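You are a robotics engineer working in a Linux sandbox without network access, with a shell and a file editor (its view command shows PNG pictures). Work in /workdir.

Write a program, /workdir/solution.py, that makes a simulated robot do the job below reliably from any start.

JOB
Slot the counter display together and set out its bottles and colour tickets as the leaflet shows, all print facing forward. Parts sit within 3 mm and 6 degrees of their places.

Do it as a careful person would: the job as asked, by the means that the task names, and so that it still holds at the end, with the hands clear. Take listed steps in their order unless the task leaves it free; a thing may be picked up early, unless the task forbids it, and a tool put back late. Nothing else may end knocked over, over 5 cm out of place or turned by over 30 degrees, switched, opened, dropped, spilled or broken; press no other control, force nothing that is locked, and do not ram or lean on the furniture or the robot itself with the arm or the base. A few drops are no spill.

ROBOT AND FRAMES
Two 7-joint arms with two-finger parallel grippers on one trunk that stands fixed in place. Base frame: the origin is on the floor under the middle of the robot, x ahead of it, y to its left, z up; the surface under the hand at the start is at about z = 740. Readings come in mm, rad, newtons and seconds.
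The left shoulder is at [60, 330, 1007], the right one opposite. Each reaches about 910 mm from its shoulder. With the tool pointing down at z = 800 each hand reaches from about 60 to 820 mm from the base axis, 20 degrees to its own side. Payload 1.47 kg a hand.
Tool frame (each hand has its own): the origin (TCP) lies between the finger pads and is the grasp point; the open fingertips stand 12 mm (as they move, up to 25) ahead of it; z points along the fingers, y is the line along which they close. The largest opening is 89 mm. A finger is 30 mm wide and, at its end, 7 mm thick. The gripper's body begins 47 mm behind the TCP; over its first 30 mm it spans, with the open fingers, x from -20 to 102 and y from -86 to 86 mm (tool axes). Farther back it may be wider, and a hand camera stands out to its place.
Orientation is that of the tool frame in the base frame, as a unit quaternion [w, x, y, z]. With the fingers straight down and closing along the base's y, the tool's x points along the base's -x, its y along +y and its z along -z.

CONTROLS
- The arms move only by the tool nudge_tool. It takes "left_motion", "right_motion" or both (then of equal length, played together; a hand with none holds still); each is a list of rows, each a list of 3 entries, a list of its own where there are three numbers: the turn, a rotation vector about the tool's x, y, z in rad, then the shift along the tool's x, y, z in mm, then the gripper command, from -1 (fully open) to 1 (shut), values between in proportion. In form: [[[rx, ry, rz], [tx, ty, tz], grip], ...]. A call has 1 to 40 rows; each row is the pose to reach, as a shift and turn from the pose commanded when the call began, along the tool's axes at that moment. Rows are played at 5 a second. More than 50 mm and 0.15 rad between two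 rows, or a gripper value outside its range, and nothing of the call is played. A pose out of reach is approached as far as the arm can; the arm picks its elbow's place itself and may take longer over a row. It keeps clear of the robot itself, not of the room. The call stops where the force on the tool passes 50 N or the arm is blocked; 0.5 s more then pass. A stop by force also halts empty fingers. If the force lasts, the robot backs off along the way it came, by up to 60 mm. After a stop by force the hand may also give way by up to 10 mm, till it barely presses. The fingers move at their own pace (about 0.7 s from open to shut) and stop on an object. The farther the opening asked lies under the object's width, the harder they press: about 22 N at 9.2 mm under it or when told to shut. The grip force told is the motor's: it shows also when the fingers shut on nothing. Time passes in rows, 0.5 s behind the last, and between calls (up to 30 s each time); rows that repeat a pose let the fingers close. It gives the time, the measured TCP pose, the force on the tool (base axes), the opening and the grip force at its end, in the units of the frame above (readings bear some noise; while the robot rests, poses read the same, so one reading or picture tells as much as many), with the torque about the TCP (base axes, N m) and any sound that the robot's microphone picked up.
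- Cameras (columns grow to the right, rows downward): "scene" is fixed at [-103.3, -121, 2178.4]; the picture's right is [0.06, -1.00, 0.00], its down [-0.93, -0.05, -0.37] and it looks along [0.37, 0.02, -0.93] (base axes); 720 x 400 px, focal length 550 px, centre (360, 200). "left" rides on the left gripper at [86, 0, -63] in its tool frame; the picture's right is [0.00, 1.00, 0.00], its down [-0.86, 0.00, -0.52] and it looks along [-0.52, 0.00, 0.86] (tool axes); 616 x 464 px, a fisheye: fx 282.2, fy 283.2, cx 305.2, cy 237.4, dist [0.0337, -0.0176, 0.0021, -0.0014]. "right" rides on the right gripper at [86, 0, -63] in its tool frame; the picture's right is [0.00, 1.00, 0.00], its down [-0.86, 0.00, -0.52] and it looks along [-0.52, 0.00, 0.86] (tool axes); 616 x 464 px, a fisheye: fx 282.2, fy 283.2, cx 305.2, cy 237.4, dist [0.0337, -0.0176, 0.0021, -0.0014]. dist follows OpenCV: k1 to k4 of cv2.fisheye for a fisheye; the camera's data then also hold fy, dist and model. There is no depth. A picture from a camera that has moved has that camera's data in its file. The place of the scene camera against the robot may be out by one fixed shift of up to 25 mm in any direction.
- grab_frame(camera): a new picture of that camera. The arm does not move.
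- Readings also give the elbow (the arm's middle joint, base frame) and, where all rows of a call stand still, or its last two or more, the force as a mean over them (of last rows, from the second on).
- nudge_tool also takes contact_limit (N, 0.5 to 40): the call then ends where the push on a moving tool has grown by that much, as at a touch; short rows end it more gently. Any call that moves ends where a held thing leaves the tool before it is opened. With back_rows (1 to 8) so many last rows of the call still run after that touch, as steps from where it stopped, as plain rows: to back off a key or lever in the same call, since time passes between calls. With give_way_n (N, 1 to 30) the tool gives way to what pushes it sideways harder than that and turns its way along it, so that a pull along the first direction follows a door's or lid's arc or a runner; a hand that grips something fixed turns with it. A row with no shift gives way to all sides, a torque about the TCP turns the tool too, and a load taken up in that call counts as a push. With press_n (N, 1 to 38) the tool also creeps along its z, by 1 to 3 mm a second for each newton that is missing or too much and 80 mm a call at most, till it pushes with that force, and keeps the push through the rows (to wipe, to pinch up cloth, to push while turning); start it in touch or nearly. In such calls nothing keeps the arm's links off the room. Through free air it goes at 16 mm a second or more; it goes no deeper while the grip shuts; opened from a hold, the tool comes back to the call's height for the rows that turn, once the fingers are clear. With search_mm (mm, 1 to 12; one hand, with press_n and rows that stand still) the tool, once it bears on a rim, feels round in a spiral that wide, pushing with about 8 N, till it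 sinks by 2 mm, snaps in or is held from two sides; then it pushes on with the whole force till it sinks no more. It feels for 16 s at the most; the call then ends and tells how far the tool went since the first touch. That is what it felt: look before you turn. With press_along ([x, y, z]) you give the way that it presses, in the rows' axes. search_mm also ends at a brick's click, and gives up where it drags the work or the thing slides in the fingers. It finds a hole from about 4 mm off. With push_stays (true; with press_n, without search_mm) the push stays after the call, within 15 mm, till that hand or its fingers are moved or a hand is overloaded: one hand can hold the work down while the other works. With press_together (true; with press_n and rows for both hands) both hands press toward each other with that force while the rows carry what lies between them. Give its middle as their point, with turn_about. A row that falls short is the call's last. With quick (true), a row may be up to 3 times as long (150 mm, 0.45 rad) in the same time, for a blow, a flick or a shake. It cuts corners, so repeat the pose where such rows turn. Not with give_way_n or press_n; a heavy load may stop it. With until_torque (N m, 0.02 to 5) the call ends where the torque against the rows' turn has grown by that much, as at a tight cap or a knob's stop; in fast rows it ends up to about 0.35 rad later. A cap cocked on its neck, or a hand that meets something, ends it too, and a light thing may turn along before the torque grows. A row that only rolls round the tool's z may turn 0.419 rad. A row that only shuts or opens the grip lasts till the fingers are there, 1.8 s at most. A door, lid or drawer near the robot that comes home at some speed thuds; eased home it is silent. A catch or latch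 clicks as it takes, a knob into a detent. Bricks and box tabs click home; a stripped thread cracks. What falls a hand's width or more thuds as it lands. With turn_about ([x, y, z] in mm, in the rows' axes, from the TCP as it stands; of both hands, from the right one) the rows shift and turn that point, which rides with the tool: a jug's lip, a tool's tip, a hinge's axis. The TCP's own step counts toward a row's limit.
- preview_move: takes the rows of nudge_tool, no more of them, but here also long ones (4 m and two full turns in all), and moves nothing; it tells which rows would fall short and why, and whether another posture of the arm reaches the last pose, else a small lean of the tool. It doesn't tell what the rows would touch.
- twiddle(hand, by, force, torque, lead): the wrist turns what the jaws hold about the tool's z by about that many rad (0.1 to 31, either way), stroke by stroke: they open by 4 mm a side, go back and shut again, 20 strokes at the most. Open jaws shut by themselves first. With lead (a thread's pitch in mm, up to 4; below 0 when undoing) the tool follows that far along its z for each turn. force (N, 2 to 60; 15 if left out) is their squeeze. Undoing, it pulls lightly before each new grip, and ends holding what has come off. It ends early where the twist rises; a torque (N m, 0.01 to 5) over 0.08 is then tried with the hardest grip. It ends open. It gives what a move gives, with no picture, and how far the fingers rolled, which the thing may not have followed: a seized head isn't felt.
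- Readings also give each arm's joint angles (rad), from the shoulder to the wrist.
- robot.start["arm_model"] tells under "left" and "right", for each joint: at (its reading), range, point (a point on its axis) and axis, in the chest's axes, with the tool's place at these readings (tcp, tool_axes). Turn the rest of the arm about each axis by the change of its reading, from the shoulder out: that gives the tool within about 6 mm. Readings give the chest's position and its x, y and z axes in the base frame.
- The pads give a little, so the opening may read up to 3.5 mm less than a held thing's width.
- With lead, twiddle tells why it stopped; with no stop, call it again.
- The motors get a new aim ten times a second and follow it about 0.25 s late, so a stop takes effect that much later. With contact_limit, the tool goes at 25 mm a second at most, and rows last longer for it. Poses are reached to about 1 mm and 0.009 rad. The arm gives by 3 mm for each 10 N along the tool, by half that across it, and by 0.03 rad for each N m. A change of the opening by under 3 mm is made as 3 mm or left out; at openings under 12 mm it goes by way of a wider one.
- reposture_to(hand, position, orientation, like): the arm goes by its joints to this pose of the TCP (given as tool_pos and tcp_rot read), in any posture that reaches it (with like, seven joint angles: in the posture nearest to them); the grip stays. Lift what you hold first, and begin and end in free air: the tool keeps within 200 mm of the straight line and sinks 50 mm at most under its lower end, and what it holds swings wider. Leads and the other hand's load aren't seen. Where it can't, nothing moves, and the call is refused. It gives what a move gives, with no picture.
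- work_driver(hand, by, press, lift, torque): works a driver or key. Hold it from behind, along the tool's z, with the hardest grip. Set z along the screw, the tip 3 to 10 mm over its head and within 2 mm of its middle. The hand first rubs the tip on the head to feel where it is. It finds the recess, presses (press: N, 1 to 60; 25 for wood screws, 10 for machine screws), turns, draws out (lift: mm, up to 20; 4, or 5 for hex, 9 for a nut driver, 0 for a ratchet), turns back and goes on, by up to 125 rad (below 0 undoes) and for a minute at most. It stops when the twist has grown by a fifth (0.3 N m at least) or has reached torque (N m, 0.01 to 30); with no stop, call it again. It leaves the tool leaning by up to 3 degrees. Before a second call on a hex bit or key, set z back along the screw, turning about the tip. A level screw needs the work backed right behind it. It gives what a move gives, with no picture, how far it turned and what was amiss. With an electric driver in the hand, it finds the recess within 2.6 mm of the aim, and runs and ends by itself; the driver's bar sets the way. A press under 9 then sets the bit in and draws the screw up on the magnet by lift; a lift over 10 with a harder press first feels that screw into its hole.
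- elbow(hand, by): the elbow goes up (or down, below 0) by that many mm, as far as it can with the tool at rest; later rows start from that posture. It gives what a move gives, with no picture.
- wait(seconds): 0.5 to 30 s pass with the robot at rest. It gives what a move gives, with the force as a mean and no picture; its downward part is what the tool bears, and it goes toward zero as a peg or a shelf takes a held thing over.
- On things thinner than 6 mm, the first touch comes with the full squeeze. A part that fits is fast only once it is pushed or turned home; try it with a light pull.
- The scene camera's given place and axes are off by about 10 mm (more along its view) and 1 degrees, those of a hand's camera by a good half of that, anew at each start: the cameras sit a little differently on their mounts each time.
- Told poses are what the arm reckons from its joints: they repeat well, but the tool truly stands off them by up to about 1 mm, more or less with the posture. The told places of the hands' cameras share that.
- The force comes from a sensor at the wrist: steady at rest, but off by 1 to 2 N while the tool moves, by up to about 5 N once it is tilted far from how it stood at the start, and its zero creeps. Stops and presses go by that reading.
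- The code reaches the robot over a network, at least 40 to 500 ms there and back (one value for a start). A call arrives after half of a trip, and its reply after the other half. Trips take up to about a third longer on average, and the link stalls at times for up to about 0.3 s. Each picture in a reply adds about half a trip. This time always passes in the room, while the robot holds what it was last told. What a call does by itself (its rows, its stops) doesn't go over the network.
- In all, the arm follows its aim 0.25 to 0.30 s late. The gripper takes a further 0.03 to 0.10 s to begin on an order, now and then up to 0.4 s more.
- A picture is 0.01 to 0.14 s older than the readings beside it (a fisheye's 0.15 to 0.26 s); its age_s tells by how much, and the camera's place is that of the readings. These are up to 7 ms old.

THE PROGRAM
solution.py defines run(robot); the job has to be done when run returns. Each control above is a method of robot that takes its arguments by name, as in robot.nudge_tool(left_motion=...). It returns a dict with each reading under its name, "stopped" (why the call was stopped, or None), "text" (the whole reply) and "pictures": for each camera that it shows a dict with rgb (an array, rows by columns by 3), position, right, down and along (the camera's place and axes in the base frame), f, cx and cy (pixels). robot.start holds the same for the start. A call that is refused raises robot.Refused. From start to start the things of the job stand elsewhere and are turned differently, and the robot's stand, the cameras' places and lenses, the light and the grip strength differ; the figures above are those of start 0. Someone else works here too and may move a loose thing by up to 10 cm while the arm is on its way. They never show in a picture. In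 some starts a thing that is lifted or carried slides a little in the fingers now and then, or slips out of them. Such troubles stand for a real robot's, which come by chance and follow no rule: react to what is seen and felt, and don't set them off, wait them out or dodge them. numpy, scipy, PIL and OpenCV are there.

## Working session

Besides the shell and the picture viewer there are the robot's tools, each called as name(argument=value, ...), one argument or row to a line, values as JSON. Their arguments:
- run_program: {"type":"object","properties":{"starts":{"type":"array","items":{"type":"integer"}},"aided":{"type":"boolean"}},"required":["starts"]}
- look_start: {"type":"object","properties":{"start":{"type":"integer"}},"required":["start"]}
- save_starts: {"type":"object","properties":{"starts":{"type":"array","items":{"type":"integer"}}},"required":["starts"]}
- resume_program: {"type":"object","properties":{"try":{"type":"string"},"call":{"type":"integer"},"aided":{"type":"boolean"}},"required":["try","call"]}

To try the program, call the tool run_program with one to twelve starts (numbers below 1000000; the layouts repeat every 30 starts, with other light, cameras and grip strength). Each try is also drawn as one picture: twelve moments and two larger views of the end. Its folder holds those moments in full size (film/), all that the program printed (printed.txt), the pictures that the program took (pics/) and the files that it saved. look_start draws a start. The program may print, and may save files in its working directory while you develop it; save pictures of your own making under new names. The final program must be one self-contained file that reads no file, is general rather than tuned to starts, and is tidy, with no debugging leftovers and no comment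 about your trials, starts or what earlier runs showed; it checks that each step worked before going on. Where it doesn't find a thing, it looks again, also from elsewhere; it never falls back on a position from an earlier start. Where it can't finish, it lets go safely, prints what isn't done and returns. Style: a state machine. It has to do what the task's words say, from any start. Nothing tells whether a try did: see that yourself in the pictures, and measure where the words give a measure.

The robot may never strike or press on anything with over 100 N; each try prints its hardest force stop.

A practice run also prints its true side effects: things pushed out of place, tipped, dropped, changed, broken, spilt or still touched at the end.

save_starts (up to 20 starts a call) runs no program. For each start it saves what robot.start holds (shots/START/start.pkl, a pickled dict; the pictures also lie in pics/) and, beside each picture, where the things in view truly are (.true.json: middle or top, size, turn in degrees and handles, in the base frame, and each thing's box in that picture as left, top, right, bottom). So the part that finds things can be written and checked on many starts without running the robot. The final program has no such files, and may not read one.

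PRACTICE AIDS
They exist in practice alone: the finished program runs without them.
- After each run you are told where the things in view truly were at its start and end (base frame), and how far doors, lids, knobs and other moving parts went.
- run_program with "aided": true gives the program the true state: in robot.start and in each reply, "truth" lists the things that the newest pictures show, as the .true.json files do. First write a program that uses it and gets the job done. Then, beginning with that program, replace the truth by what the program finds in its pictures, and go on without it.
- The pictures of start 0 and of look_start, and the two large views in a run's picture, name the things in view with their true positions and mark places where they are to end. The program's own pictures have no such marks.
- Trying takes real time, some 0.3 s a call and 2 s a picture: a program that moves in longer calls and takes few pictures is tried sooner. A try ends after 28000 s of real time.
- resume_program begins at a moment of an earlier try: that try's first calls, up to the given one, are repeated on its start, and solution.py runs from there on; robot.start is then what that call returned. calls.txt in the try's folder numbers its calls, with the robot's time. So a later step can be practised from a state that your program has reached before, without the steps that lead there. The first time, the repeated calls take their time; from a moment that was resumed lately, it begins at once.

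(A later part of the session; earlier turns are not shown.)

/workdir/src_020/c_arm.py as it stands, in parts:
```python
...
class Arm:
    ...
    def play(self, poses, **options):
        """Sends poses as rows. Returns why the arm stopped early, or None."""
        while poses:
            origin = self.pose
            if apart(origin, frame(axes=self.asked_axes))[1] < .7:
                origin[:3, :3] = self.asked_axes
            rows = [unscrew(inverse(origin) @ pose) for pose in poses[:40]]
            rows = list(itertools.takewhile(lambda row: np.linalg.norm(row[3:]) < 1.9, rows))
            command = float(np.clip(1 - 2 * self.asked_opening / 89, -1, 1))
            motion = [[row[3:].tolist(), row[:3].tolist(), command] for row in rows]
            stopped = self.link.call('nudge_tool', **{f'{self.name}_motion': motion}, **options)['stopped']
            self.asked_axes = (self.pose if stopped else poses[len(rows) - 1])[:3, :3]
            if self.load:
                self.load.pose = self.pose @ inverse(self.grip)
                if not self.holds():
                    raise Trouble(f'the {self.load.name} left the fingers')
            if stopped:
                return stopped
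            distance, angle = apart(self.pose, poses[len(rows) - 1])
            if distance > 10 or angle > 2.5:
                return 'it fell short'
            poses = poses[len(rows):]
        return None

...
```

```bash
cd /workdir; bash w/lg.sh 020_100 2>&1 | head -130
```

```text
 336 #154 STOP stopped in row 5 (left hand): the held thing left the tool; the commanded pose is now the measured o
 336 #154 TROUBLE the middle rail left the fingers
 351 #162 == search middle rail real 771
 377 #174 found middle rail [0.37, -0.88] [-19.9 290.7  -3.9] r[133.1  -0.2 120.9] 
 398 #183 NOTE no relay
 398 #183 TROUBLE there is no way to grasp the middle rail
 408 #185 NOTE no relay
 408 #185 TROUBLE there is no way to grasp the middle rail
 408 #185 NOTE no relay
 408 #185 TROUBLE there is no way to grasp the middle rail
 408 #185 NOTE no relay
 408 #185 TROUBLE there is no way to grasp the middle rail
 408 #185 NOTE no relay
 408 #185 TROUBLE there is no way to grasp the middle rail
 408 #185 NOTE no relay
 408 #185 TROUBLE there is no way to grasp the middle rail
 408 #185 NOTE no relay
 408 #185 TROUBLE there is no way to grasp the middle rail
 408 #185 NOTE no relay
 408 #185 TROUBLE there is no way to grasp the middle rail
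 408 #185 TROUBLE there is no way to grasp the rear rail
    (x8 more)
 408 #185 TROUBLE there is no room for the header sign
    (x8 more)
 577 #253 f18 held 3 0.85 cream tier mv [-0.2  0.1 -4.6] [ 2.9 -0.3 -0.1]  l:0.0 r:0.5
 719 #327 STOP stopped in row 8 (right hand): the held thing left the tool; the commanded pose is now the measured 
 719 #327 SOUND heard: thud
 719 #327 TROUBLE the tall amber bottle left the fingers
 725 #329 == search tall amber bottle real 1242
 981 #455 NOTE no relay
 981 #455 TROUBLE there is no way to grasp the tall amber bottle
 995 #458 NOTE no relay
 995 #458 TROUBLE there is no way to grasp the tall amber bottle
 995 #458 NOTE no relay
 995 #458 TROUBLE there is no way to grasp the tall amber bottle
 995 #458 NOTE no relay
 995 #458 TROUBLE there is no way to grasp the tall amber bottle
 995 #458 NOTE no relay
 995 #458 TROUBLE there is no way to grasp the tall amber bottle
 995 #458 NOTE no relay
 995 #458 TROUBLE there is no way to grasp the tall amber bottle
 995 #458 NOTE no relay
 995 #458 TROUBLE there is no way to grasp the tall amber bottle
 995 #458 NOTE no relay
 995 #458 TROUBLE there is no way to grasp the tall amber bottle
1436 #675 STOP stopped in row 4 (right hand): the held thing left the tool; the commanded pose is now the measured 
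1436 #675 TROUBLE the white ticket left the fingers
1458 #685 == search white ticket real 2199
1546 #719 f56 hover 1 0.39 white ticket mv [0.2 1.  0.2] [ 0.   0.7 -0.3] [-83.7 -25.5  -1.4] r[ 0.   0.8 -0.3] 
1554 #723 NOTE back off white ticket
1560 #726 == search white ticket real 2309
1740 #800 f59 close 8 0.41 white ticket mv [-0.1  0.5  4.6] [-6.5  7.  -7.7] [ 116.2 -187.1  -16.3] r[ 45.4 -30.1  12.8] 
1760 #810 found white ticket [0.28, 0.18, 0.14, 0.44, -0.4] None
1798 #827 found white ticket [0.44, 0.31, 0.24, 0.18, -0.66] [-66.1 185.9 113.4] r[37.9 70.3 59.5] 
1878 #857 f62 close 8 0.47 white ticket mv [1.7 2.5 0.3] [4.5 0.2 1.7] [-66.6 188.6 114.9] r[42.4 72.7 58.4] 
1893 #866 found white ticket [0.28, 0.33, 0.3, 0.47, -0.59] [ 20.4 127.7   8.8] r[ -89.1   20.  -104.9] 
1969 #896 f64 close 8 0.52 white ticket mv [ -1.5 -18.7  20.9] [-53.8  -4.2  20.7] [ 33.9 146.8  24.2] r[-111.8   86.3  -77.8] 
2037 #922 f66 hover 1 0.39 white ticket mv [-0.7 -0.5 -0.5] [-0.   1.1  0.1] [-84.8 -20.2   1.2] r[-0.   2.7 -0.8] 
2044 #926 NOTE back off white ticket
2050 #929 == search white ticket real 2840
2120 #961 found white ticket [0.16, 0.24, 0.22, 0.43, 0.06] None
2215 #998 f69 close 8 0.61 white ticket mv [  1.5 -11.2  -2.9] [   5.2  -69.3 -159.1] [-103.1  -60.5   -7.8] r[24.7  5.2  0.2] 
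2248 #1014 found white ticket [0.22, 0.27, 0.32, 0.51, -0.39] [-84.  -26.2  -8. ] r[ 0.  -0.4 -0.2] 
2273 #1022 NOTE back off white ticket
2277 #1024 == search white ticket real 3064
2334 #1051 found white ticket [0.21, 0.26, 0.54, -0.32] None
2379 #1068 found white ticket [0.31, 0.38, 0.37, 0.52, -0.64] [ 111.7 -145.2  -10.5] r[ 71.  -36.7  26.7] 
2437 #1091 f74 close 8 0.42 white ticket mv [ 0.6 -8.4 -3.1] [-25.1   5.4  -9.4] [ 118.1 -144.5  -16.7] r[ 48.  -29.8  13.1] 
2456 #1101 found white ticket [0.24, 0.18, 0.21, 0.46, -0.52] [-89.  -65.4 239.2] r[151.3   7.  -35.4] 
2521 #1129 found white ticket [0.31, 0.24, 0.33, 0.25, -0.64] [-294.2  125.4  154.1] r[ 54.4  -8.8 169.5] 
2651 #1191 found white ticket [0.35, 0.37, 0.26, 0.46, -0.43] None
2696 #1213 found white ticket [0.29, 0.31, 0.36, 0.47, -0.65] [ 103.  -210.2   -1.7] r[-118.2  -23.3  -45.9] 
2764 #1237 f79 close 9 0.43 white ticket mv [ 4.5 -0.8  1.9] [-15.4  -7.2   7.2] [ 106.6 -208.2    1.1] r[-135.9  -14.   -39.2] 
2785 #1247 found white ticket [0.28, 0.25, 0.22, 0.42, -0.41] None
2829 #1261 found white ticket [0.27, 0.22, 0.23, 0.16, -0.44] [46.9 71.1 96.7] r[116.2 -24.5  41.5] 
2917 #1289 f82 close 9 0.47 white ticket mv [ 4.7 -8.6 -4.9] [-14.1  -5.4 -13.7] [53.6 79.8 96.2] r[105.7 -17.4  23.4] 
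2992 #1329 TROUBLE the black ticket does not go in
     [black ticket: 8 contacts]
3086 #1375 == search black ticket real 4027
3142 #1401 found white ticket [0.18, 0.2, 0.26, 0.22, 0.54, 0.06] None
3187 #1418 found white ticket [0.36, 0.39, 0.53, -0.58] [ 113.8 -179.4  -15.9] r[-34.4 -31.  -10.6] 
3268 #1453 found white ticket [0.21, 0.25, 0.26, 0.13, 0.28, -0.66] [-89.4 -74.9 236.4] r[-66.2  27.1  18.2] 
3316 #1472 f91 close 8 0.4 black ticket mv [  0.4 -17.4  22. ] [-64.2  -0.   -0.1] [-76.6 -61.1 257.2] r[-128.3   15.6   35.2] 
3333 #1481 found white ticket [0.33, 0.26, 0.29, 0.22, 0.36, -0.55] [-306.6   94.3  137.4] r[-82.8  28.4  26.5] 
3442 #1534 f93 close 8 0.42 black ticket mv [0.6 0.5 9.1] [  -0.2   -2.9 -179.5] [-306.1  103.4  137.3] r[ -35.4 -104.8 -109.2] 
3461 #1543 found white ticket [0.31, 0.28, 0.25, 0.23, 0.48, -0.49] None
3495 #1559 NOTE no relay
3495 #1559 TROUBLE there is no way to grasp the middle rail
3521 #1561 NOTE no relay
3521 #1561 TROUBLE there is no way to grasp the middle rail
3521 #1561 NOTE no relay
3521 #1561 TROUBLE there is no way to grasp the middle rail
3521 #1561 TROUBLE there is no way to grasp the rear rail
    (x2 more)
3521 #1561 TROUBLE there is no way to grasp the front sign
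    (x2 more)
3521 #1561 NOTE no relay
3521 #1561 TROUBLE there is no way to grasp the tall amber bottle
3521 #1561 NOTE no relay
3521 #1561 TROUBLE there is no way to grasp the tall amber bottle
3521 #1561 NOTE no relay
3521 #1561 TROUBLE there is no way to grasp the tall amber bottle
3554 #1565 f96 hover 1 0.43 white ticket mv [ 1.5 -0.   0.8] [ 0.  -5.8 -0.1] [-82.4 -25.6   0.7] r[ 0.  -5.9 -0.3] 
3562 #1569 NOTE back off white ticket
3568 #1572 == search white ticket real 4528
3624 #1599 found white ticket [0.25, 0.27, 0.26, 0.52, 0.06] None
3668 #1615 found white ticket [0.38, 0.34, 0.41, 0.5, -0.65] [ 113.  -151.2  -11.9] r[ 63.8 -37.9  23.2] 
3728 #1639 f99 close 8 0.39 white ticket mv [-1.4 -4.3  3.6] [-10.5   5.9  -8.5] [ 113.6 -156.2  -14.8] r[ 54.6 -29.3  15.3] 
3748 #1649 found white ticket [0.3, 0.21, 0.23, 0.21, 0.45, -0.39] None
3783 #1663 found white ticket [0.31, 0.3, 0.27, 0.27, 0.29, -0.4] None
3882 #1697 f103 close 8 0.52 white ticket mv [ 1.7  0.9 -0.6] [-12.9  -1.   -2.6] [ 59.4  13.1 102.3] r[   0.1 -177.1    0.4] 
3984 #1737 f105 close 9 0.4 white ticket mv [-2.2  6.1  0.4] [ 11.6  -1.1 173.2] [ 103.2 -178.7    1.3] r[133.9 -14.9  38.6] 
4004 #1747 found white ticket [0.24, 0.33, 0.26, 0.26, 0.4, -0.62] [-94.2 -59.8 226.8] r[31.5 26.6 -7.5] 
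4076 #1774 found white ticket [0.19, 0.22, 0.22, 0.21, 0.32, -0.43] [-96.7 225.3 182.5] r[-88.7  48.1 -79.7] 
4201 #1813 END ['middle rail', 'rear rail', 'front sign', 'tall amber bottle', 'white ticket'] troubles 50 pics 316 real 5194
```

```bash
cd /workdir; cat w/off.py
```

```text
"""offline helpers: S = solution namespace; pics(run); load(run, fNNN); overlay"""
import sys,glob,json,pickle,os,types,numpy as np,cv2
sys.path.insert(0,'/workdir/src'); import build
S=types.ModuleType('S'); exec(compile(build.source(True),'/workdir/solution.py','exec'),S.__dict__)
S.DEV.note=lambda *a: print(*a) if S.DEV.loud else None
S.DEV.loud=True; S.DEV.save=False
def rd(run):
    if os.path.isdir(str(run)): return run
    g=sorted(glob.glob(f'/workdir/runs/{run}*')) if '_' not in run else sorted(glob.glob('/workdir/runs/%s*start%s'%tuple(run.split('_'))))
    return g[0]
def pic(path):
    j=json.load(open(path[:-4]+'.json')); j=j.get('camera',j) if isinstance(j.get('camera'),dict) else j
    p={k:(np.array(v) if isinstance(v,list) else v) for k,v in j.items()}
    p['rgb']=cv2.imread(path)[...,::-1].copy(); p['hand']=path.split('_')[-1][:-4]; return p
def picfiles(run): return [None]+[f for f in sorted(glob.glob(rd(run)+'/pics/*.png'),key=lambda f:int(os.path.basename(f).split('_')[0])) if not os.path.basename(f).startswith('000')]
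class Fake:
    class Refused(Exception): pass
    def __init__(s,i=0): s.start=pickle.load(open(f'/workdir/shots/{i}/start.pkl','rb'))
def job(i=0): return S.Job(Fake(i))
def load(run,k):
    d=pickle.load(open(glob.glob(rd(run)+f'/f{k:03d}_*.pkl')[0],'rb')); J=job(); F=picfiles(run); V=[]
    J.link.reading={**J.link.reading,**d['reading']}
    for t in [J.base,*J.things]: t.pose=d['poses'][t.name]
    for v in d['views']:
        cam=getattr(J,v['hand']).camera; cam.mount=v['mount']; cam.balance=v['balance']
        p=pic(F[v['index']]); assert np.linalg.norm(p['position']-v['told'][:3,3])<.5,(p['position'],v['told'])
        w=S.View(p,cam,v['robot']); w.told=v['told']; w.error=v['error']; w.index=v['index']; w.raw=p['rgb']; V.append(w)
    J.room=J.base.pose; J.by={t.name:t for t in [J.base,*J.things]}
    return J,V,[J.by[n] for n in d['things']],d
def overlay(v,things,solids,scale=2,crop=None,reach=2,edges=True,raw=False):
    img=np.clip(v.rgb*215,0,255).astype(np.uint8) if not raw else v.raw
    x0=y0=0
    if crop is not None:
        x0,y0,x1,y1=[int(c) for c in crop]; pad=cv2.copyMakeBorder(img,400,400,400,400,0); img=pad[y0+400:y1+400,x0+400:x1+400]
    img=cv2.resize(img,None,fx=scale,fy=scale,interpolation=cv2.INTER_CUBIC)
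    def P(p): return tuple(int(round(c*16)) for c in (p-[x0,y0]+.5)*scale-.5)
    for t in things:
        if t.pose is None: continue
        o=solids(t); w,pts,n=S.visible(v,t,o)
        if not len(w): continue
        _,local,_,seen,across,trust=S.trace(v,t,o,reach)
        px=v.project(S.carried(t.pose,local)); good=abs(((seen-px)*across).sum(1))<1.1
        for p in v.project(pts):
            ok=len(px) and (np.linalg.norm(px[good]-p,axis=1)<.01).any()
            cv2.circle(img,P(p),int(16*(1 if scale<3 else 1.5)),(0,200,0) if ok else (255,0,0),-1,cv2.LINE_AA,4)
    return img
def focus(v,t,margin=25,size=None):
    p=v.project(S.carried(t.pose,t.shape.points.astype(float))); p=np.clip(p,0,[616,464]); c=(p.min(0)+p.max(0))/2; h=(size or (p.max(0)-p.min(0)).max()/2+margin)
    return [*(c-h),*(c+h)]
def upright(v,img):
    a=v.pose[:3,:3].T@[0,0,1]; b=v.pose[:3,:3].T@[1,0,0]
    d=a[:2] if np.hypot(*a[:2])>.35 else b[:2]
    k=int(round(np.degrees(np.arctan2(d[0],-d[1]))/90))%4
    return np.ascontiguousarray(np.rot90(img,k))
def sheet(imgs,path='/workdir/w/a.png',cols=2):
    h=max(i.shape[0] for i in imgs); w=max(i.shape[1] for i in imgs); cols=min(cols,len(imgs)); rows=-(-len(imgs)//cols)
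    out=np.zeros((rows*h,cols*w,3),np.uint8)
    for k,i in enumerate(imgs): out[k//cols*h:k//cols*h+i.shape[0],k%cols*w:k%cols*w+i.shape[1]]=i
    cv2.imwrite(path,out[...,::-1])
if __name__=='__main__':
    # off.py run f1 f2 ... : zoomed overlays of the first thing in each dump
    run=sys.argv[1]; imgs=[]; size=int(os.environ.get('SZ',520))
    for k in sys.argv[2:]:
        J,V,T,d=load(run,int(k))
        for v in V:
            if os.environ.get('FULL'): imgs.append(upright(v,overlay(v,T,J.solids,size/616))); continue
            c=focus(v,T[0]); imgs.append(upright(v,overlay(v,T,J.solids,size/(int(c[2])-int(c[0])),c)))
    sheet(imgs,cols=int(os.environ.get('COLS',3)))
```

```bash
cd /workdir; for s in 102 103 104 105 106 107 108 109 110 111; do echo == $s; bash w/lg.sh 020_$s 2>&1 | cut -c1-150 | head -40; done
```

```text
== 102
 517 #297 TROUBLE the header sign does not go in
     [header sign: 11 contacts]
 836 #507 NOTE back off gold tier
 839 #509 == search gold tier real 1529
     [gold tier: 5 contacts]
     [amber ticket: 5 contacts]
1680 #1034 END [] troubles 1 pics 142 real 2753
== 103
 523 #300 f26 hover 1 0.86 header sign mv [-0.9  0.6  0. ] [-0.   3.8 -0. ] [-18.6 291.4 -17.6] r[ 0.1  5.1 -0. ] 
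1352 #830 END [] troubles 0 pics 134 real 2234
== 104
1543 #901 END [] troubles 0 pics 134 real 2425
== 105
     [header sign: 10 contacts]
 676 #389 TROUBLE the header sign does not go in
     [header sign: 9 contacts]
1168 #734 TROUBLE the small amber bottle does not go in
     [small amber bottle: 18 contacts]
1621 #1026 END [] troubles 2 pics 139 real 2812
== 106
 621 #317 f26 hover 1 0.81 header sign mv [ 0.2  1.  -0. ] [-0.  -3.8  0.2] [-18.5 291.1 -18.3] r[ 0.1 -5.4  0. ] 
     [white ticket: 5 contacts]
1511 #847 END [] troubles 0 pics 134 real 2389
== 107
1622 #951 END [] troubles 0 pics 134 real 2675
== 108
     [left side panel: 9 contacts]
 568 #285 f21 inspect 2 0.87 header sign mv [-1.1 -0.2  0.1] [-0.  5. -0.] [-19.5 289.8 -17.9] r[-0.  5. -0.] 
 568 #285 misfit 1.1 4.98 header sign
     [header sign: 6 contacts]
 764 #377 TROUBLE the header sign does not go in
     [header sign: 8 contacts]
     [black ticket: 5 contacts]
1866 #958 END [] troubles 1 pics 136 real 3097
== 109
 564 #287 TROUBLE the header sign does not go in
     [header sign: 8 contacts]
 655 #336 f22 inspect 2 0.85 header sign mv [-0.5  1.3  0. ] [ 0.   3.7 -0. ] [-18.9 291.3 -18. ] r[ 0.   3.7 -0. ] 
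 655 #336 misfit 1.36 3.72 header sign
     [header sign: 8 contacts]
     [cream tier: 5 contacts]
1920 #1008 END [] troubles 1 pics 142 real 3161
== 110
     [middle rail: 5 contacts]
     [rear rail: 9 contacts]
 532 #301 TROUBLE the header sign does not go in
     [header sign: 9 contacts]
 588 #333 misfit 0.9 3.03 header sign
     [front sign: 10 contacts]
     [header sign: 5 contacts]
 805 #460 NOTE back off cream tier
 808 #462 == search cream tier real 1661
 923 #500 NOTE back off cream tier
 926 #502 == search cream tier real 1792
1026 #538 NOTE back off cream tier
1029 #540 == search cream tier real 1907
     [cream tier: 7 contacts]
     [gold tier: 5 contacts]
1710 #957 f69 hover 1 0.81 amber ticket mv [0.4 0.7 0.2] [-0.1  5.1  0.2] [-159.8  -31.5  -18.2] r[-0.   4.4 -0.5] 
1769 #998 TROUBLE the amber ticket does not go in
     [amber ticket: 9 contacts]
1829 #1040 TROUBLE the amber ticket does not go in
     [amber ticket: 10 contacts]
1889 #1077 TROUBLE the amber ticket does not go in
     [amber ticket: 9 contacts]
1892 #1079 == put_back amber ticket real 3355
1999 #1154 misfit 2.06 0.34 amber ticket
     [amber ticket: 10 contacts]
2083 #1202 TROUBLE the blue ticket does not go in
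     [blue ticket: 8 contacts]
     [blue ticket: 7 contacts]
2156 #1249 f82 hover 1 0.71 white ticket mv [0.3 0.4 0. ] [-0.   3.4 -0.1] [-160.2  -95.7  -17. ] r[-0.   4.9  0.3] 
     [black ticket: 13 contacts]
2330 #1351 END [] troubles 5 pics 169 real 4180
== 111
 567 #271 TROUBLE the header sign does not go in
     [header sign: 8 contacts]
    (x1 more)
1863 #976 END [] troubles 1 pics 141 real 2950
```

```bash
cd /workdir/w; ls ../runs/020_start100/f0[01]*; awk '$1>=300 && $1<=400' ../runs/020_start100/log.txt | cut -c1-190; awk '$1>=719 && $1<=985' ../runs/020_start100/log.txt | grep -E "amber" | cut -c1-190
```

```text
../runs/020_start100/f001_survey.pkl
../runs/020_start100/f002_hover.pkl
../runs/020_start100/f003_held.pkl
../runs/020_start100/f004_held.pkl
../runs/020_start100/f005_inspect.pkl
../runs/020_start100/f006_hover.pkl
../runs/020_start100/f007_held.pkl
../runs/020_start100/f008_held.pkl
../runs/020_start100/f009_inspect.pkl
../runs/020_start100/f010_hover.pkl
../runs/020_start100/f011_stock.pkl
../runs/020_start100/f012_close.pkl
../runs/020_start100/f013_hover.pkl
../runs/020_start100/f014_held.pkl
../runs/020_start100/f015_held.pkl
../runs/020_start100/f016_inspect.pkl
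../runs/020_start100/f017_hover.pkl
../runs/020_start100/f018_held.pkl
../runs/020_start100/f019_held.pkl
 303 #141 f9 inspect 2 0.78 moved [-0.1 -0.2 -0. ] [ 0.1 -0.   0.1] [   8.9 -112.2  -12. ] r[ 0.1 -0.   0.1] 
 303 #141 misfit 0.21 0.14
 303 #141 == approach middle rail real 723
 313 #144 plan middle rail 0 0.5 left [ 0.  0. 35.] 90 90 4  lean 0 0
 324 #148 f10 hover 1 0.94 moved [-0.3 -1.1 -0.1] [-0.  -0.9 -0. ] [-19.2 288.7 -18.3] r[-0.  -0.3 -0. ] 
 332 #152 closed 4.0 4 [0.5, 0.5, -0.4]
 336 #154 STOP stopped in row 5 (left hand): the held thing left the tool; the commanded pose is now the measured o
 336 #154 TROUBLE the middle rail left the fingers
 336 #154 == recover middle rail real 758
 351 #162 == search middle rail real 771
 377 #174 found middle rail [0.37, -0.88] [-19.9 290.7  -3.9] r[133.1  -0.2 120.9] 
 398 #183 f12 close 6 0.93 moved [ 0.6  0.3 -0.2] [ 0.1 -1.   0.1] [-20.  290.5  -3.3] r[-134.3    0.3 -119.9] 
 398 #183 == approach middle rail real 817
 398 #183 NOTE no relay
 398 #183 TROUBLE there is no way to grasp the middle rail
 398 #183 == recover middle rail real 819
 719 #327 TROUBLE the tall amber bottle left the fingers
 719 #327 == recover tall amber bottle real 1236
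 725 #329 == search tall amber bottle real 1242
 800 #357 found tall amber bottle [0.24, 0.22, 0.18, 0.18, 0.64, 0.51, 0.25, 0.23, 0.06] [ 183.9 -212.2   -8.2] r[-42.2  83.5  41.7] 
 981 #455 == approach tall amber bottle real 1543
 981 #455 TROUBLE there is no way to grasp the tall amber bottle
 981 #455 == recover tall amber bottle real 1544
```

```bash
cd /workdir/w; SZ=420 python off.py 020_100 12; ls ../runs/020_start100/ | grep -E "stock|close" | tr '\n' ' '
```

```text
f011_stock.pkl f012_close.pkl f026_stock.pkl f055_stock.pkl f057_stock.pkl f058_stock.pkl f059_close.pkl f060_stock.pkl f061_stock.pkl f062_close.pkl f063_stock.pkl f064_close.pkl f065_stock.pkl f067_stock.pkl f068_stock.pkl f069_close.pkl f070_stock.pkl f072_stock.pkl f073_stock.pkl f074_close.pkl f075_stock.pkl f076_stock.pkl f077_stock.pkl f078_stock.pkl f079_close.pkl f080_stock.pkl f081_stock.pkl f082_close.pkl f088_stock.pkl f089_stock.pkl f090_stock.pkl f091_close.pkl f092_stock.pkl f093_close.pkl f094_stock.pkl f095_stock.pkl f097_stock.pkl f098_stock.pkl f099_close.pkl f100_stock.pkl f101_stock.pkl f102_stock.pkl f103_close.pkl f104_stock.pkl f105_close.pkl f106_stock.pkl f107_stock.pkl 
```

View /workdir/w/a.png

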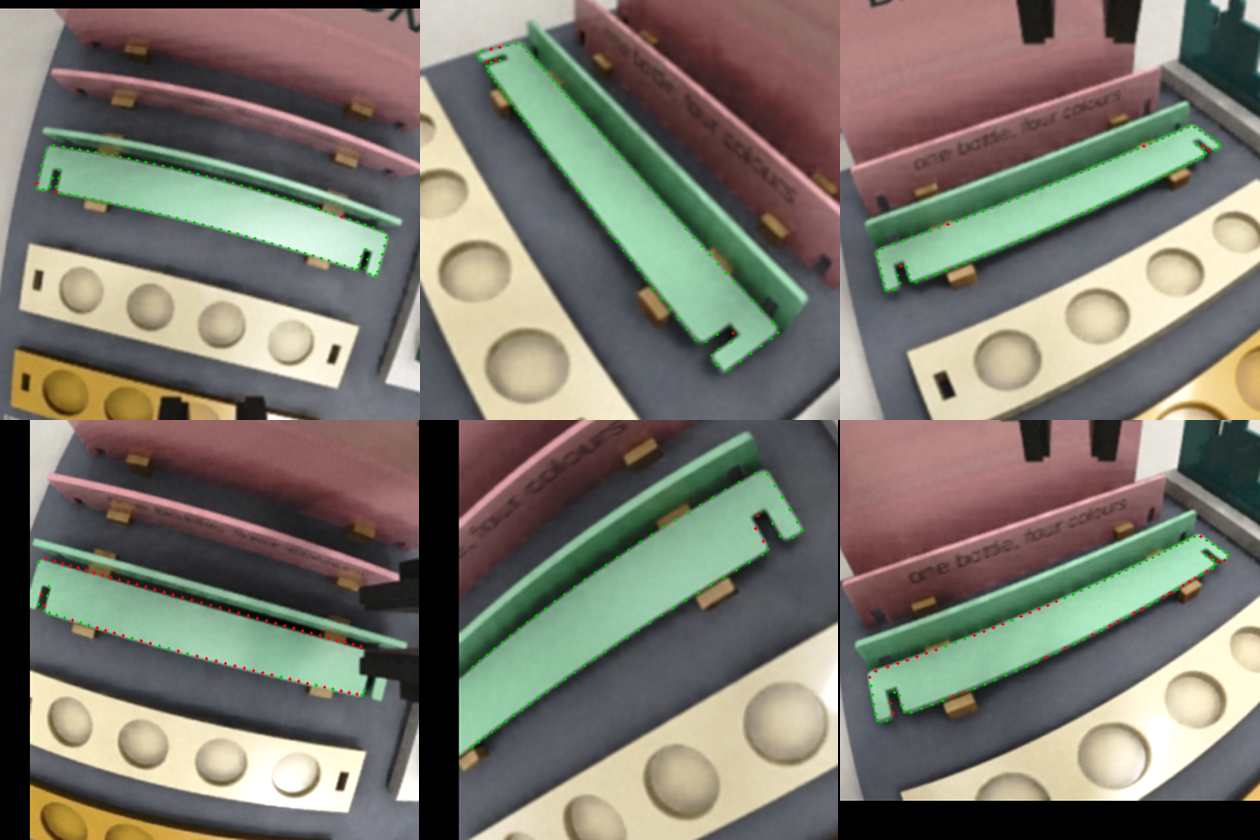

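```bash
cd /workdir/w; FULL=1 SZ=440 python off.py 020_100 26; cp a.png b.png; FULL=1 SZ=440 python off.py 020_100 55; awk '$1>=1400 && $1<=1560' ../runs/020_start100/log.txt | cut -c1-190; for r in 017_start35 017_start51 017_start38; do grep -B4 "left the fingers" ../runs/$r/log.txt | cut -c1-140 | head -6; done
```

```text
1407 #662 f53 inspect 2 0.78 moved [-0.2 -0.1 -0.3] [ 0.1 -0.1 -0.1] [-84.2  25.9 -12.3] r[ 0.1 -0.1 -0.1] 
1407 #662 misfit 0.4 0.12
1407 #662 == approach white ticket real 2145
1417 #665 plan white ticket 0 5.7 right [-6.  0. 42.] 0 0 34  lean 14 0
1424 #668 f54 hover 1 0.77 moved [-0.1  0.6 -0.1] [ 0.  -0.4 -0.4] [-160.8  -95.4  -18.2] r[-0.  -1.1 -0.5] 
1431 #672 closed 34.0 34 [0.0, 0.1, -2.0]
1436 #675 STOP stopped in row 4 (right hand): the held thing left the tool; the commanded pose is now the measured 
1436 #675 TROUBLE the white ticket left the fingers
1436 #675 == recover white ticket real 2180
1458 #685 == search white ticket real 2199
1518 #712 print white ticket [0, 0, 1, 0, None, None, None, None]
1518 #712 print white ticket [1, 4, None, 24, 0, 2, 1, 2]
1518 #712 print white ticket [None, None, None, None, 18, 13, 15, 10]
1518 #712 print white ticket [0, 11, 9, 0, None, None, None, None]
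1518 #712 found white ticket [0.19, 0.3, 0.23, 0.57, 0.06] [-83.9 -26.5  -1.6] r[0.  0.1 0. ] 
1518 #712 == approach white ticket real 2272
1518 #712 plan white ticket 0 5.8 left [-6.  0. 42.] 0 0 34  lean 14 0
1546 #719 f56 hover 1 0.39 moved [0.2 1.  0.2] [ 0.   0.7 -0.3] [-83.7 -25.5  -1.4] r[ 0.   0.8 -0.3] 
1554 #723 closed 0.0 34 [0.4, 0.2, 0.2]
1554 #723 == back_off white ticket real 2303
1554 #723 NOTE back off white ticket
1560 #726 == search white ticket real 2309
 116 #63 plan left side panel 0 1.4 left [ 5.  0. 74.] -180 -180 lean 20 0
 153 #67 f2 hover 1 0.74 moved [-1.1 -0.5  0.1] [ 0.  0. -0.] [  18.6 -170.1  -18.2] r[0.3 0.1 0.2] err [-0.4  0.4  0.7] tilt 0
 161 #71 closed 6.0 6 [-1.0, 0.2, 3.2]
 166 #74 STOP stopped in row 4 (left hand): the held thing left the tool; the commanded pose is now the measured o
 166 #74 TROUBLE the left side panel left the fingers
 124 #65 plan left side panel 0 0.8 left [ 8.  0. 85.] -180 -180 lean 10 0
 163 #70 f2 hover 1 0.72 moved [-1.7  0.1 -0. ] [ 0.4 -0.   0.1] [  17.9 -169.7  -18.5] r[0.6 0.1 0.2] err [-0.8  1.  -0.6] tilt 0
 170 #74 closed 6.1 6 [-0.1, -0.6, 0.3]
 176 #77 STOP stopped in row 9 (left hand): the held thing left the tool; the commanded pose is now the measured o
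 176 #77 TROUBLE the left side panel left the fingers
 697 #360 plan cream tier 0 1.9 left [16. 26. 30.] -90 -90 lean 0 0
 710 #365 f30 hover 1 0.91 moved [0.1 0.1 0.6] [-0.2  0.1 -0. ] [-84.8 290.  -17.9] r[-0.2 -0.  -0. ] err [ 0.3 -0.   0.1] tilt 0
 717 #369 closed 16.3 17.0 [-0.6, -1.1, 1.2]
 724 #372 STOP stopped in row 9 (left hand): the held thing left the tool; the commanded pose is now the measured o
 724 #372 TROUBLE the cream tier left the fingers
```

View /workdir/w/b.png

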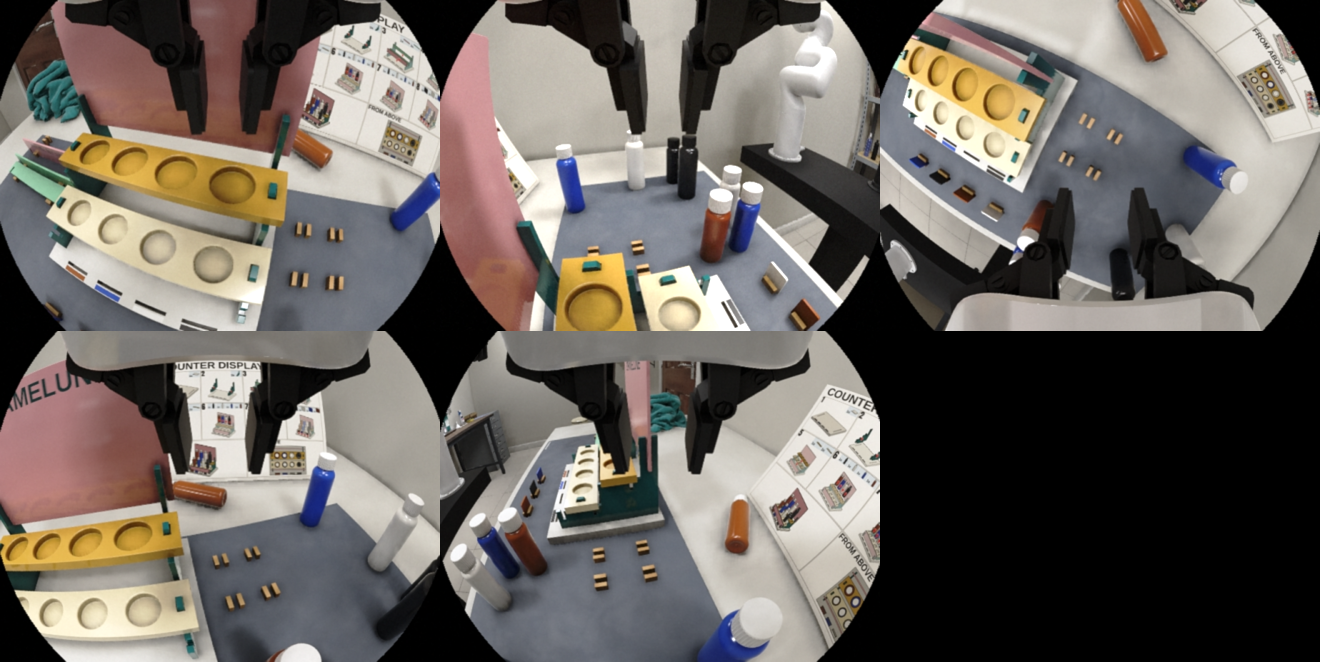

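View /workdir/w/a.png

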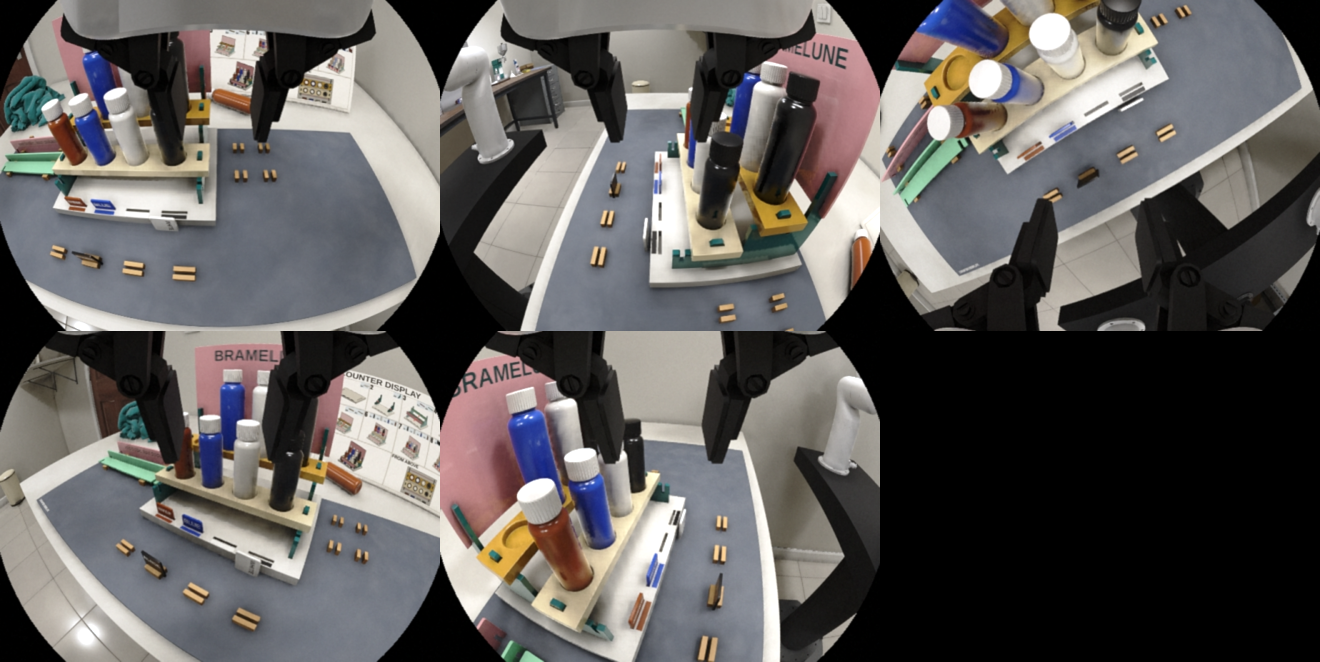

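```bash
cd /workdir; awk '$1>=348 && $1<=357 || $1>=389 && $1<=398' runs/020_start101/calls.log | sed -E 's/nudge_tool //; s/\] \[[^]]*\] \[[^]]*\] F/] F/' | cut -c1-150; for s in 102 105 108 109 110 111; do echo == $s; grep -B16 "header sign does not" runs/020_start$s/log.txt | grep -E "held|plan|low" | cut -c1-130 | head -7; done
```

```text
348 696.5 left 2 2.5 [473.6, 137.1, 845.2] F [0.5, 0.0, 1.6] [-0.17, 0.0, 0.08] 4.1 None
349 698.7 left 7 2.5 [473.0, 136.4, 840.0] F [0.0, 0.2, 2.6] [-0.27, 0.02, 0.03] 4.1 None
350 700.5 left 5 2.5 [473.0, 137.6, 832.9] F [0.3, -0.2, -0.5] [0.06, 0.01, 0.01] 4.1 stopped in row 5 (left hand): the force on the tool changed by a
351 702.1 left 4 4 [472.8, 136.8, 830.0] F [0.3, 0.0, 0.5] [0.19, 0.03, 0.05] 4.1 None
352 703.2 left 1 2.5 [473.4, 137.1, 829.3] F [-0.5, 0.5, 2.2] [0.47, 0.06, 0.12] 4.1 None
353 705.4 left 7 2.5 [473.6, 136.8, 823.3] F [-0.4, 1.1, 2.1] [0.54, 0.05, 0.11] 4.1 None
354 706.8 left 5 2.5 [473.4, 135.9, 822.0] F [-0.1, 0.7, 1.6] [0.39, 0.02, 0.06] 4.1 stopped in row 3 (left hand): the force on the tool changed by as
355 708.6 left 4 4 [473.7, 136.0, 822.1] F [0.2, 0.1, 0.8] [0.29, 0.02, 0.02] 4.1 stopped in row 4 (left hand): the force on the tool changed by as mu
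356 709.6 left 1 6 [473.8, 136.0, 822.1] F [0.0, -0.1, 2.6] [0.49, 0.02, 0.05] 4.1 None
357 711.6 left 4 4 [473.8, 136.0, 822.1] F [0.2, -0.2, 0.8] [0.27, 0.0, 0.02] 4.1 stopped in row 4 (left hand): the force on the tool changed by as mu
389 761.1 left 5 2.5 [472.9, 135.0, 827.1] F [0.3, -0.2, -0.7] [0.08, 0.04, 0.05] 4.1 None
390 762.9 left 5 2.5 [473.3, 135.7, 823.6] F [0.2, -0.2, -0.4] [0.07, 0.05, 0.07] 4.1 None
391 764.5 left 5 2.5 [473.0, 135.8, 819.0] F [-0.1, -0.1, -0.3] [0.09, 0.03, 0.04] 4.1 stopped in row 4 (left hand): the force on the tool changed by 
392 766.2 left 4 4 [473.1, 135.3, 817.0] F [-0.3, -0.3, 3.3] [0.51, 0.04, 0.05] 4.1 None
393 767.8 left 3 2.5 [472.8, 134.9, 813.8] F [0.2, -0.4, 0.7] [0.28, 0.05, 0.09] 4.1 stopped in row 3 (left hand): the force on the tool changed by as
394 769.4 left 4 4 [472.8, 134.8, 813.5] F [0.3, -0.1, 0.1] [0.1, 0.03, 0.07] 4.1 stopped in row 4 (left hand): the force on the tool changed by as mu
395 770.5 left 1 6 [472.4, 134.9, 814.0] F [-0.6, -0.2, 1.4] [0.31, 0.04, 0.16] 4.1 None
396 772.1 left 4 4 [472.9, 134.9, 813.7] F [-2.7, -0.1, 2.4] [0.38, 0.07, 0.23] 4.1 None
397 773.3 left 4 2.5 [472.9, 134.9, 813.7] F [-2.2, 0.1, 0.6] [0.17, 0.06, 0.07] 4.1 stopped in row 2 (left hand): the force on the tool changed by as
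398 774.7 left 1 6 [472.6, 134.8, 813.5] F [-1.2, -0.1, 0.1] [0.17, 0.03, 0.19] 4.1 stopped in row 1 (left hand): the force on the tool changed by as 
== 102
 433 #249 plan header sign 0 0.0 left [  0.   0. 145.] 90 90 4  lean 0 0
 484 #273 f19 held 2 0.91 moved [-0.1 -0.1  1.9] [-0.2  0.3 -0.2] 
 492 #278   low 7.5 [0. 0.] MET [ 0.   0.3 11. ] [ 4. -5.  2.]
 494 #279   low 7.5 [0. 0.] MET [ 0.5  0.4 10.9] [ 4. -5.  5.]
 497 #282   low 7.5 [0.7 0. ] MET [ 0.6  0.3 11. ] [4. 0. 6.]
 501 #285   low 7.5 [0.2 0. ] MET [-0.3  0.2 10.9] [ 2.  2. -2.]
 504 #287   low 10.3 [2. 0.] MET [ 0.5  0.4 11.3] [-3. 10. -1.]
== 105
 601 #344 plan header sign 0 0.3 left [  0.   2. 132.] 90 90 4  lean 10 0
 635 #362 f27 held 2 0.94 moved [ 0.9  0.2 -0.6] [-0.3 -0.   0.1]  l:0.2 r:0.2
 650 #370   low 2 [0. 0.] MET [0.2 0.9 5.1] [ 1. -1.  2.]
 652 #371   low 1.6 [0. 0.] MET [-0.1 -0.2  5.2] [ 1. -1.  2.]
 655 #374   low 1.6 [0.7 0. ] MET [1.1 0.2 5.4] [ 1. -1.  2.]
 659 #377   low 1.6 [-0.1  0. ] MET [-0.3 -0.   5.2] [-0.  0.  1.]
 664 #380   low 1.6 [0.8 0. ] MET [0.9 0.1 5.3] [-0.  1.  3.]
== 108
 663 #325 f24 held 1 0.85 moved [-0.2  0.3  0.1] [ 0.2  0.2 -0. ]  l:0.6 r:-0.2
 672 #332 plan header sign 0 2.3 left [  0.  10. 149.] 90 90 4  lean 40 0
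 713 #350 f27 held 2 0.93 moved [ 0.4  0.1 -0.6] [-0.4  0.2  0. ]  l:0.3 r:0.1
 730 #358   low 2 [0. 0.] MET [-0.1 -0.3 16.3] [-0.  4. -1.]
 732 #359   low 12.8 [0. 0.] MET [ 0.8 -0.7 15.4] [-5. -3. -0.]
 736 #362   low 12.8 [1. 0.] MET [ 1.1 -0.6 15.5] [-1.  5. -0.]
 741 #365   low 12.8 [-0.1  0. ] MET [ 0.3  0.  15.6] [ 2. -7. -2.]
== 109
 468 #235 f16 held 1 0.83 moved [-0.1  0.2 -0.3] [ 0.  -0.3  0. ]  l:0.4 r:0.1
 476 #242 plan header sign 0 0.0 left [  0.   0. 145.] 90 90 4  lean 0 0
 522 #263 f19 held 2 0.91 moved [ 0.4  0.6 -0.4] [ 0.1 -0.2  0.2] 
 531 #268   low 7.5 [0. 0.] MET [-0.  -0.1 11.7] [-2. -5.  0.]
 533 #269   low 8.2 [0. 0.] MET [ 0.4  0.2 11.7] [-2. -5.  0.]
 537 #272   low 8.2 [1. 0.] MET [ 0.9 -0.  11.5] [3. 4. 0.]
 542 #275   low 8.2 [-0.6  0. ] MET [-1.3  0.6 11.2] [4. 3. 0.]
== 110
 451 #255 plan header sign 0 0.0 left [  0.   0. 145.] 90 90 4  lean 0 0
 493 #277 f19 held 2 0.87 moved [-0.3 -1.3  0.9] [ 0.2  0.3 -0. ] 
 501 #282   low 7.5 [0. 0.] MET [-0.3  0.3 11.7] [-2.  1.  0.]
 503 #283   low 8.2 [0. 0.] MET [-0.2  0.  11.4] [-1.  2.  0.]
 506 #286   low 8.2 [1.2 0. ] MET [ 1.1  0.  11.3] [-2. -2.  0.]
 510 #289   low 8.2 [0.1 0. ] MET [-0.1  0.1 11.3] [-2. -2. -2.]
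 514 #292   low 8.2 [1.3 0. ] MET [ 1.2 -0.9 11.2] [-6.  2. -5.]
== 111
 479 #221 f16 held 1 0.8 moved [0.2 0.2 0.1] [ 0.1 -0.2 -0.2]  l:0.8 r:0.3
 488 #228 plan header sign 0 0.0 left [  0.   0. 145.] 90 90 4  lean 0 0
 524 #247 f19 held 2 0.9 moved [ 0.4 -1.4 -0.2] [ 0.2 -0.1  0.2] 
 534 #252   low 7.5 [0. 0.] MET [-0.  -0.4 12.4] [-1.  1.  1.]
 536 #253   low 8.9 [0. 0.] MET [ 0.2 -0.3 12.3] [-2.  2.  1.]
 540 #256   low 8.9 [0.8 0. ] MET [ 0.4  0.7 12.2] [1. 2. 2.]
 544 #259   low 8.9 [-0.7  0. ] MET [-1.6 -0.2 11.6] [-2.  2.  1.]
```

```bash
cd /workdir/w; SZ=600 python off.py 020_101 23 24
```

```text
(no output)
```

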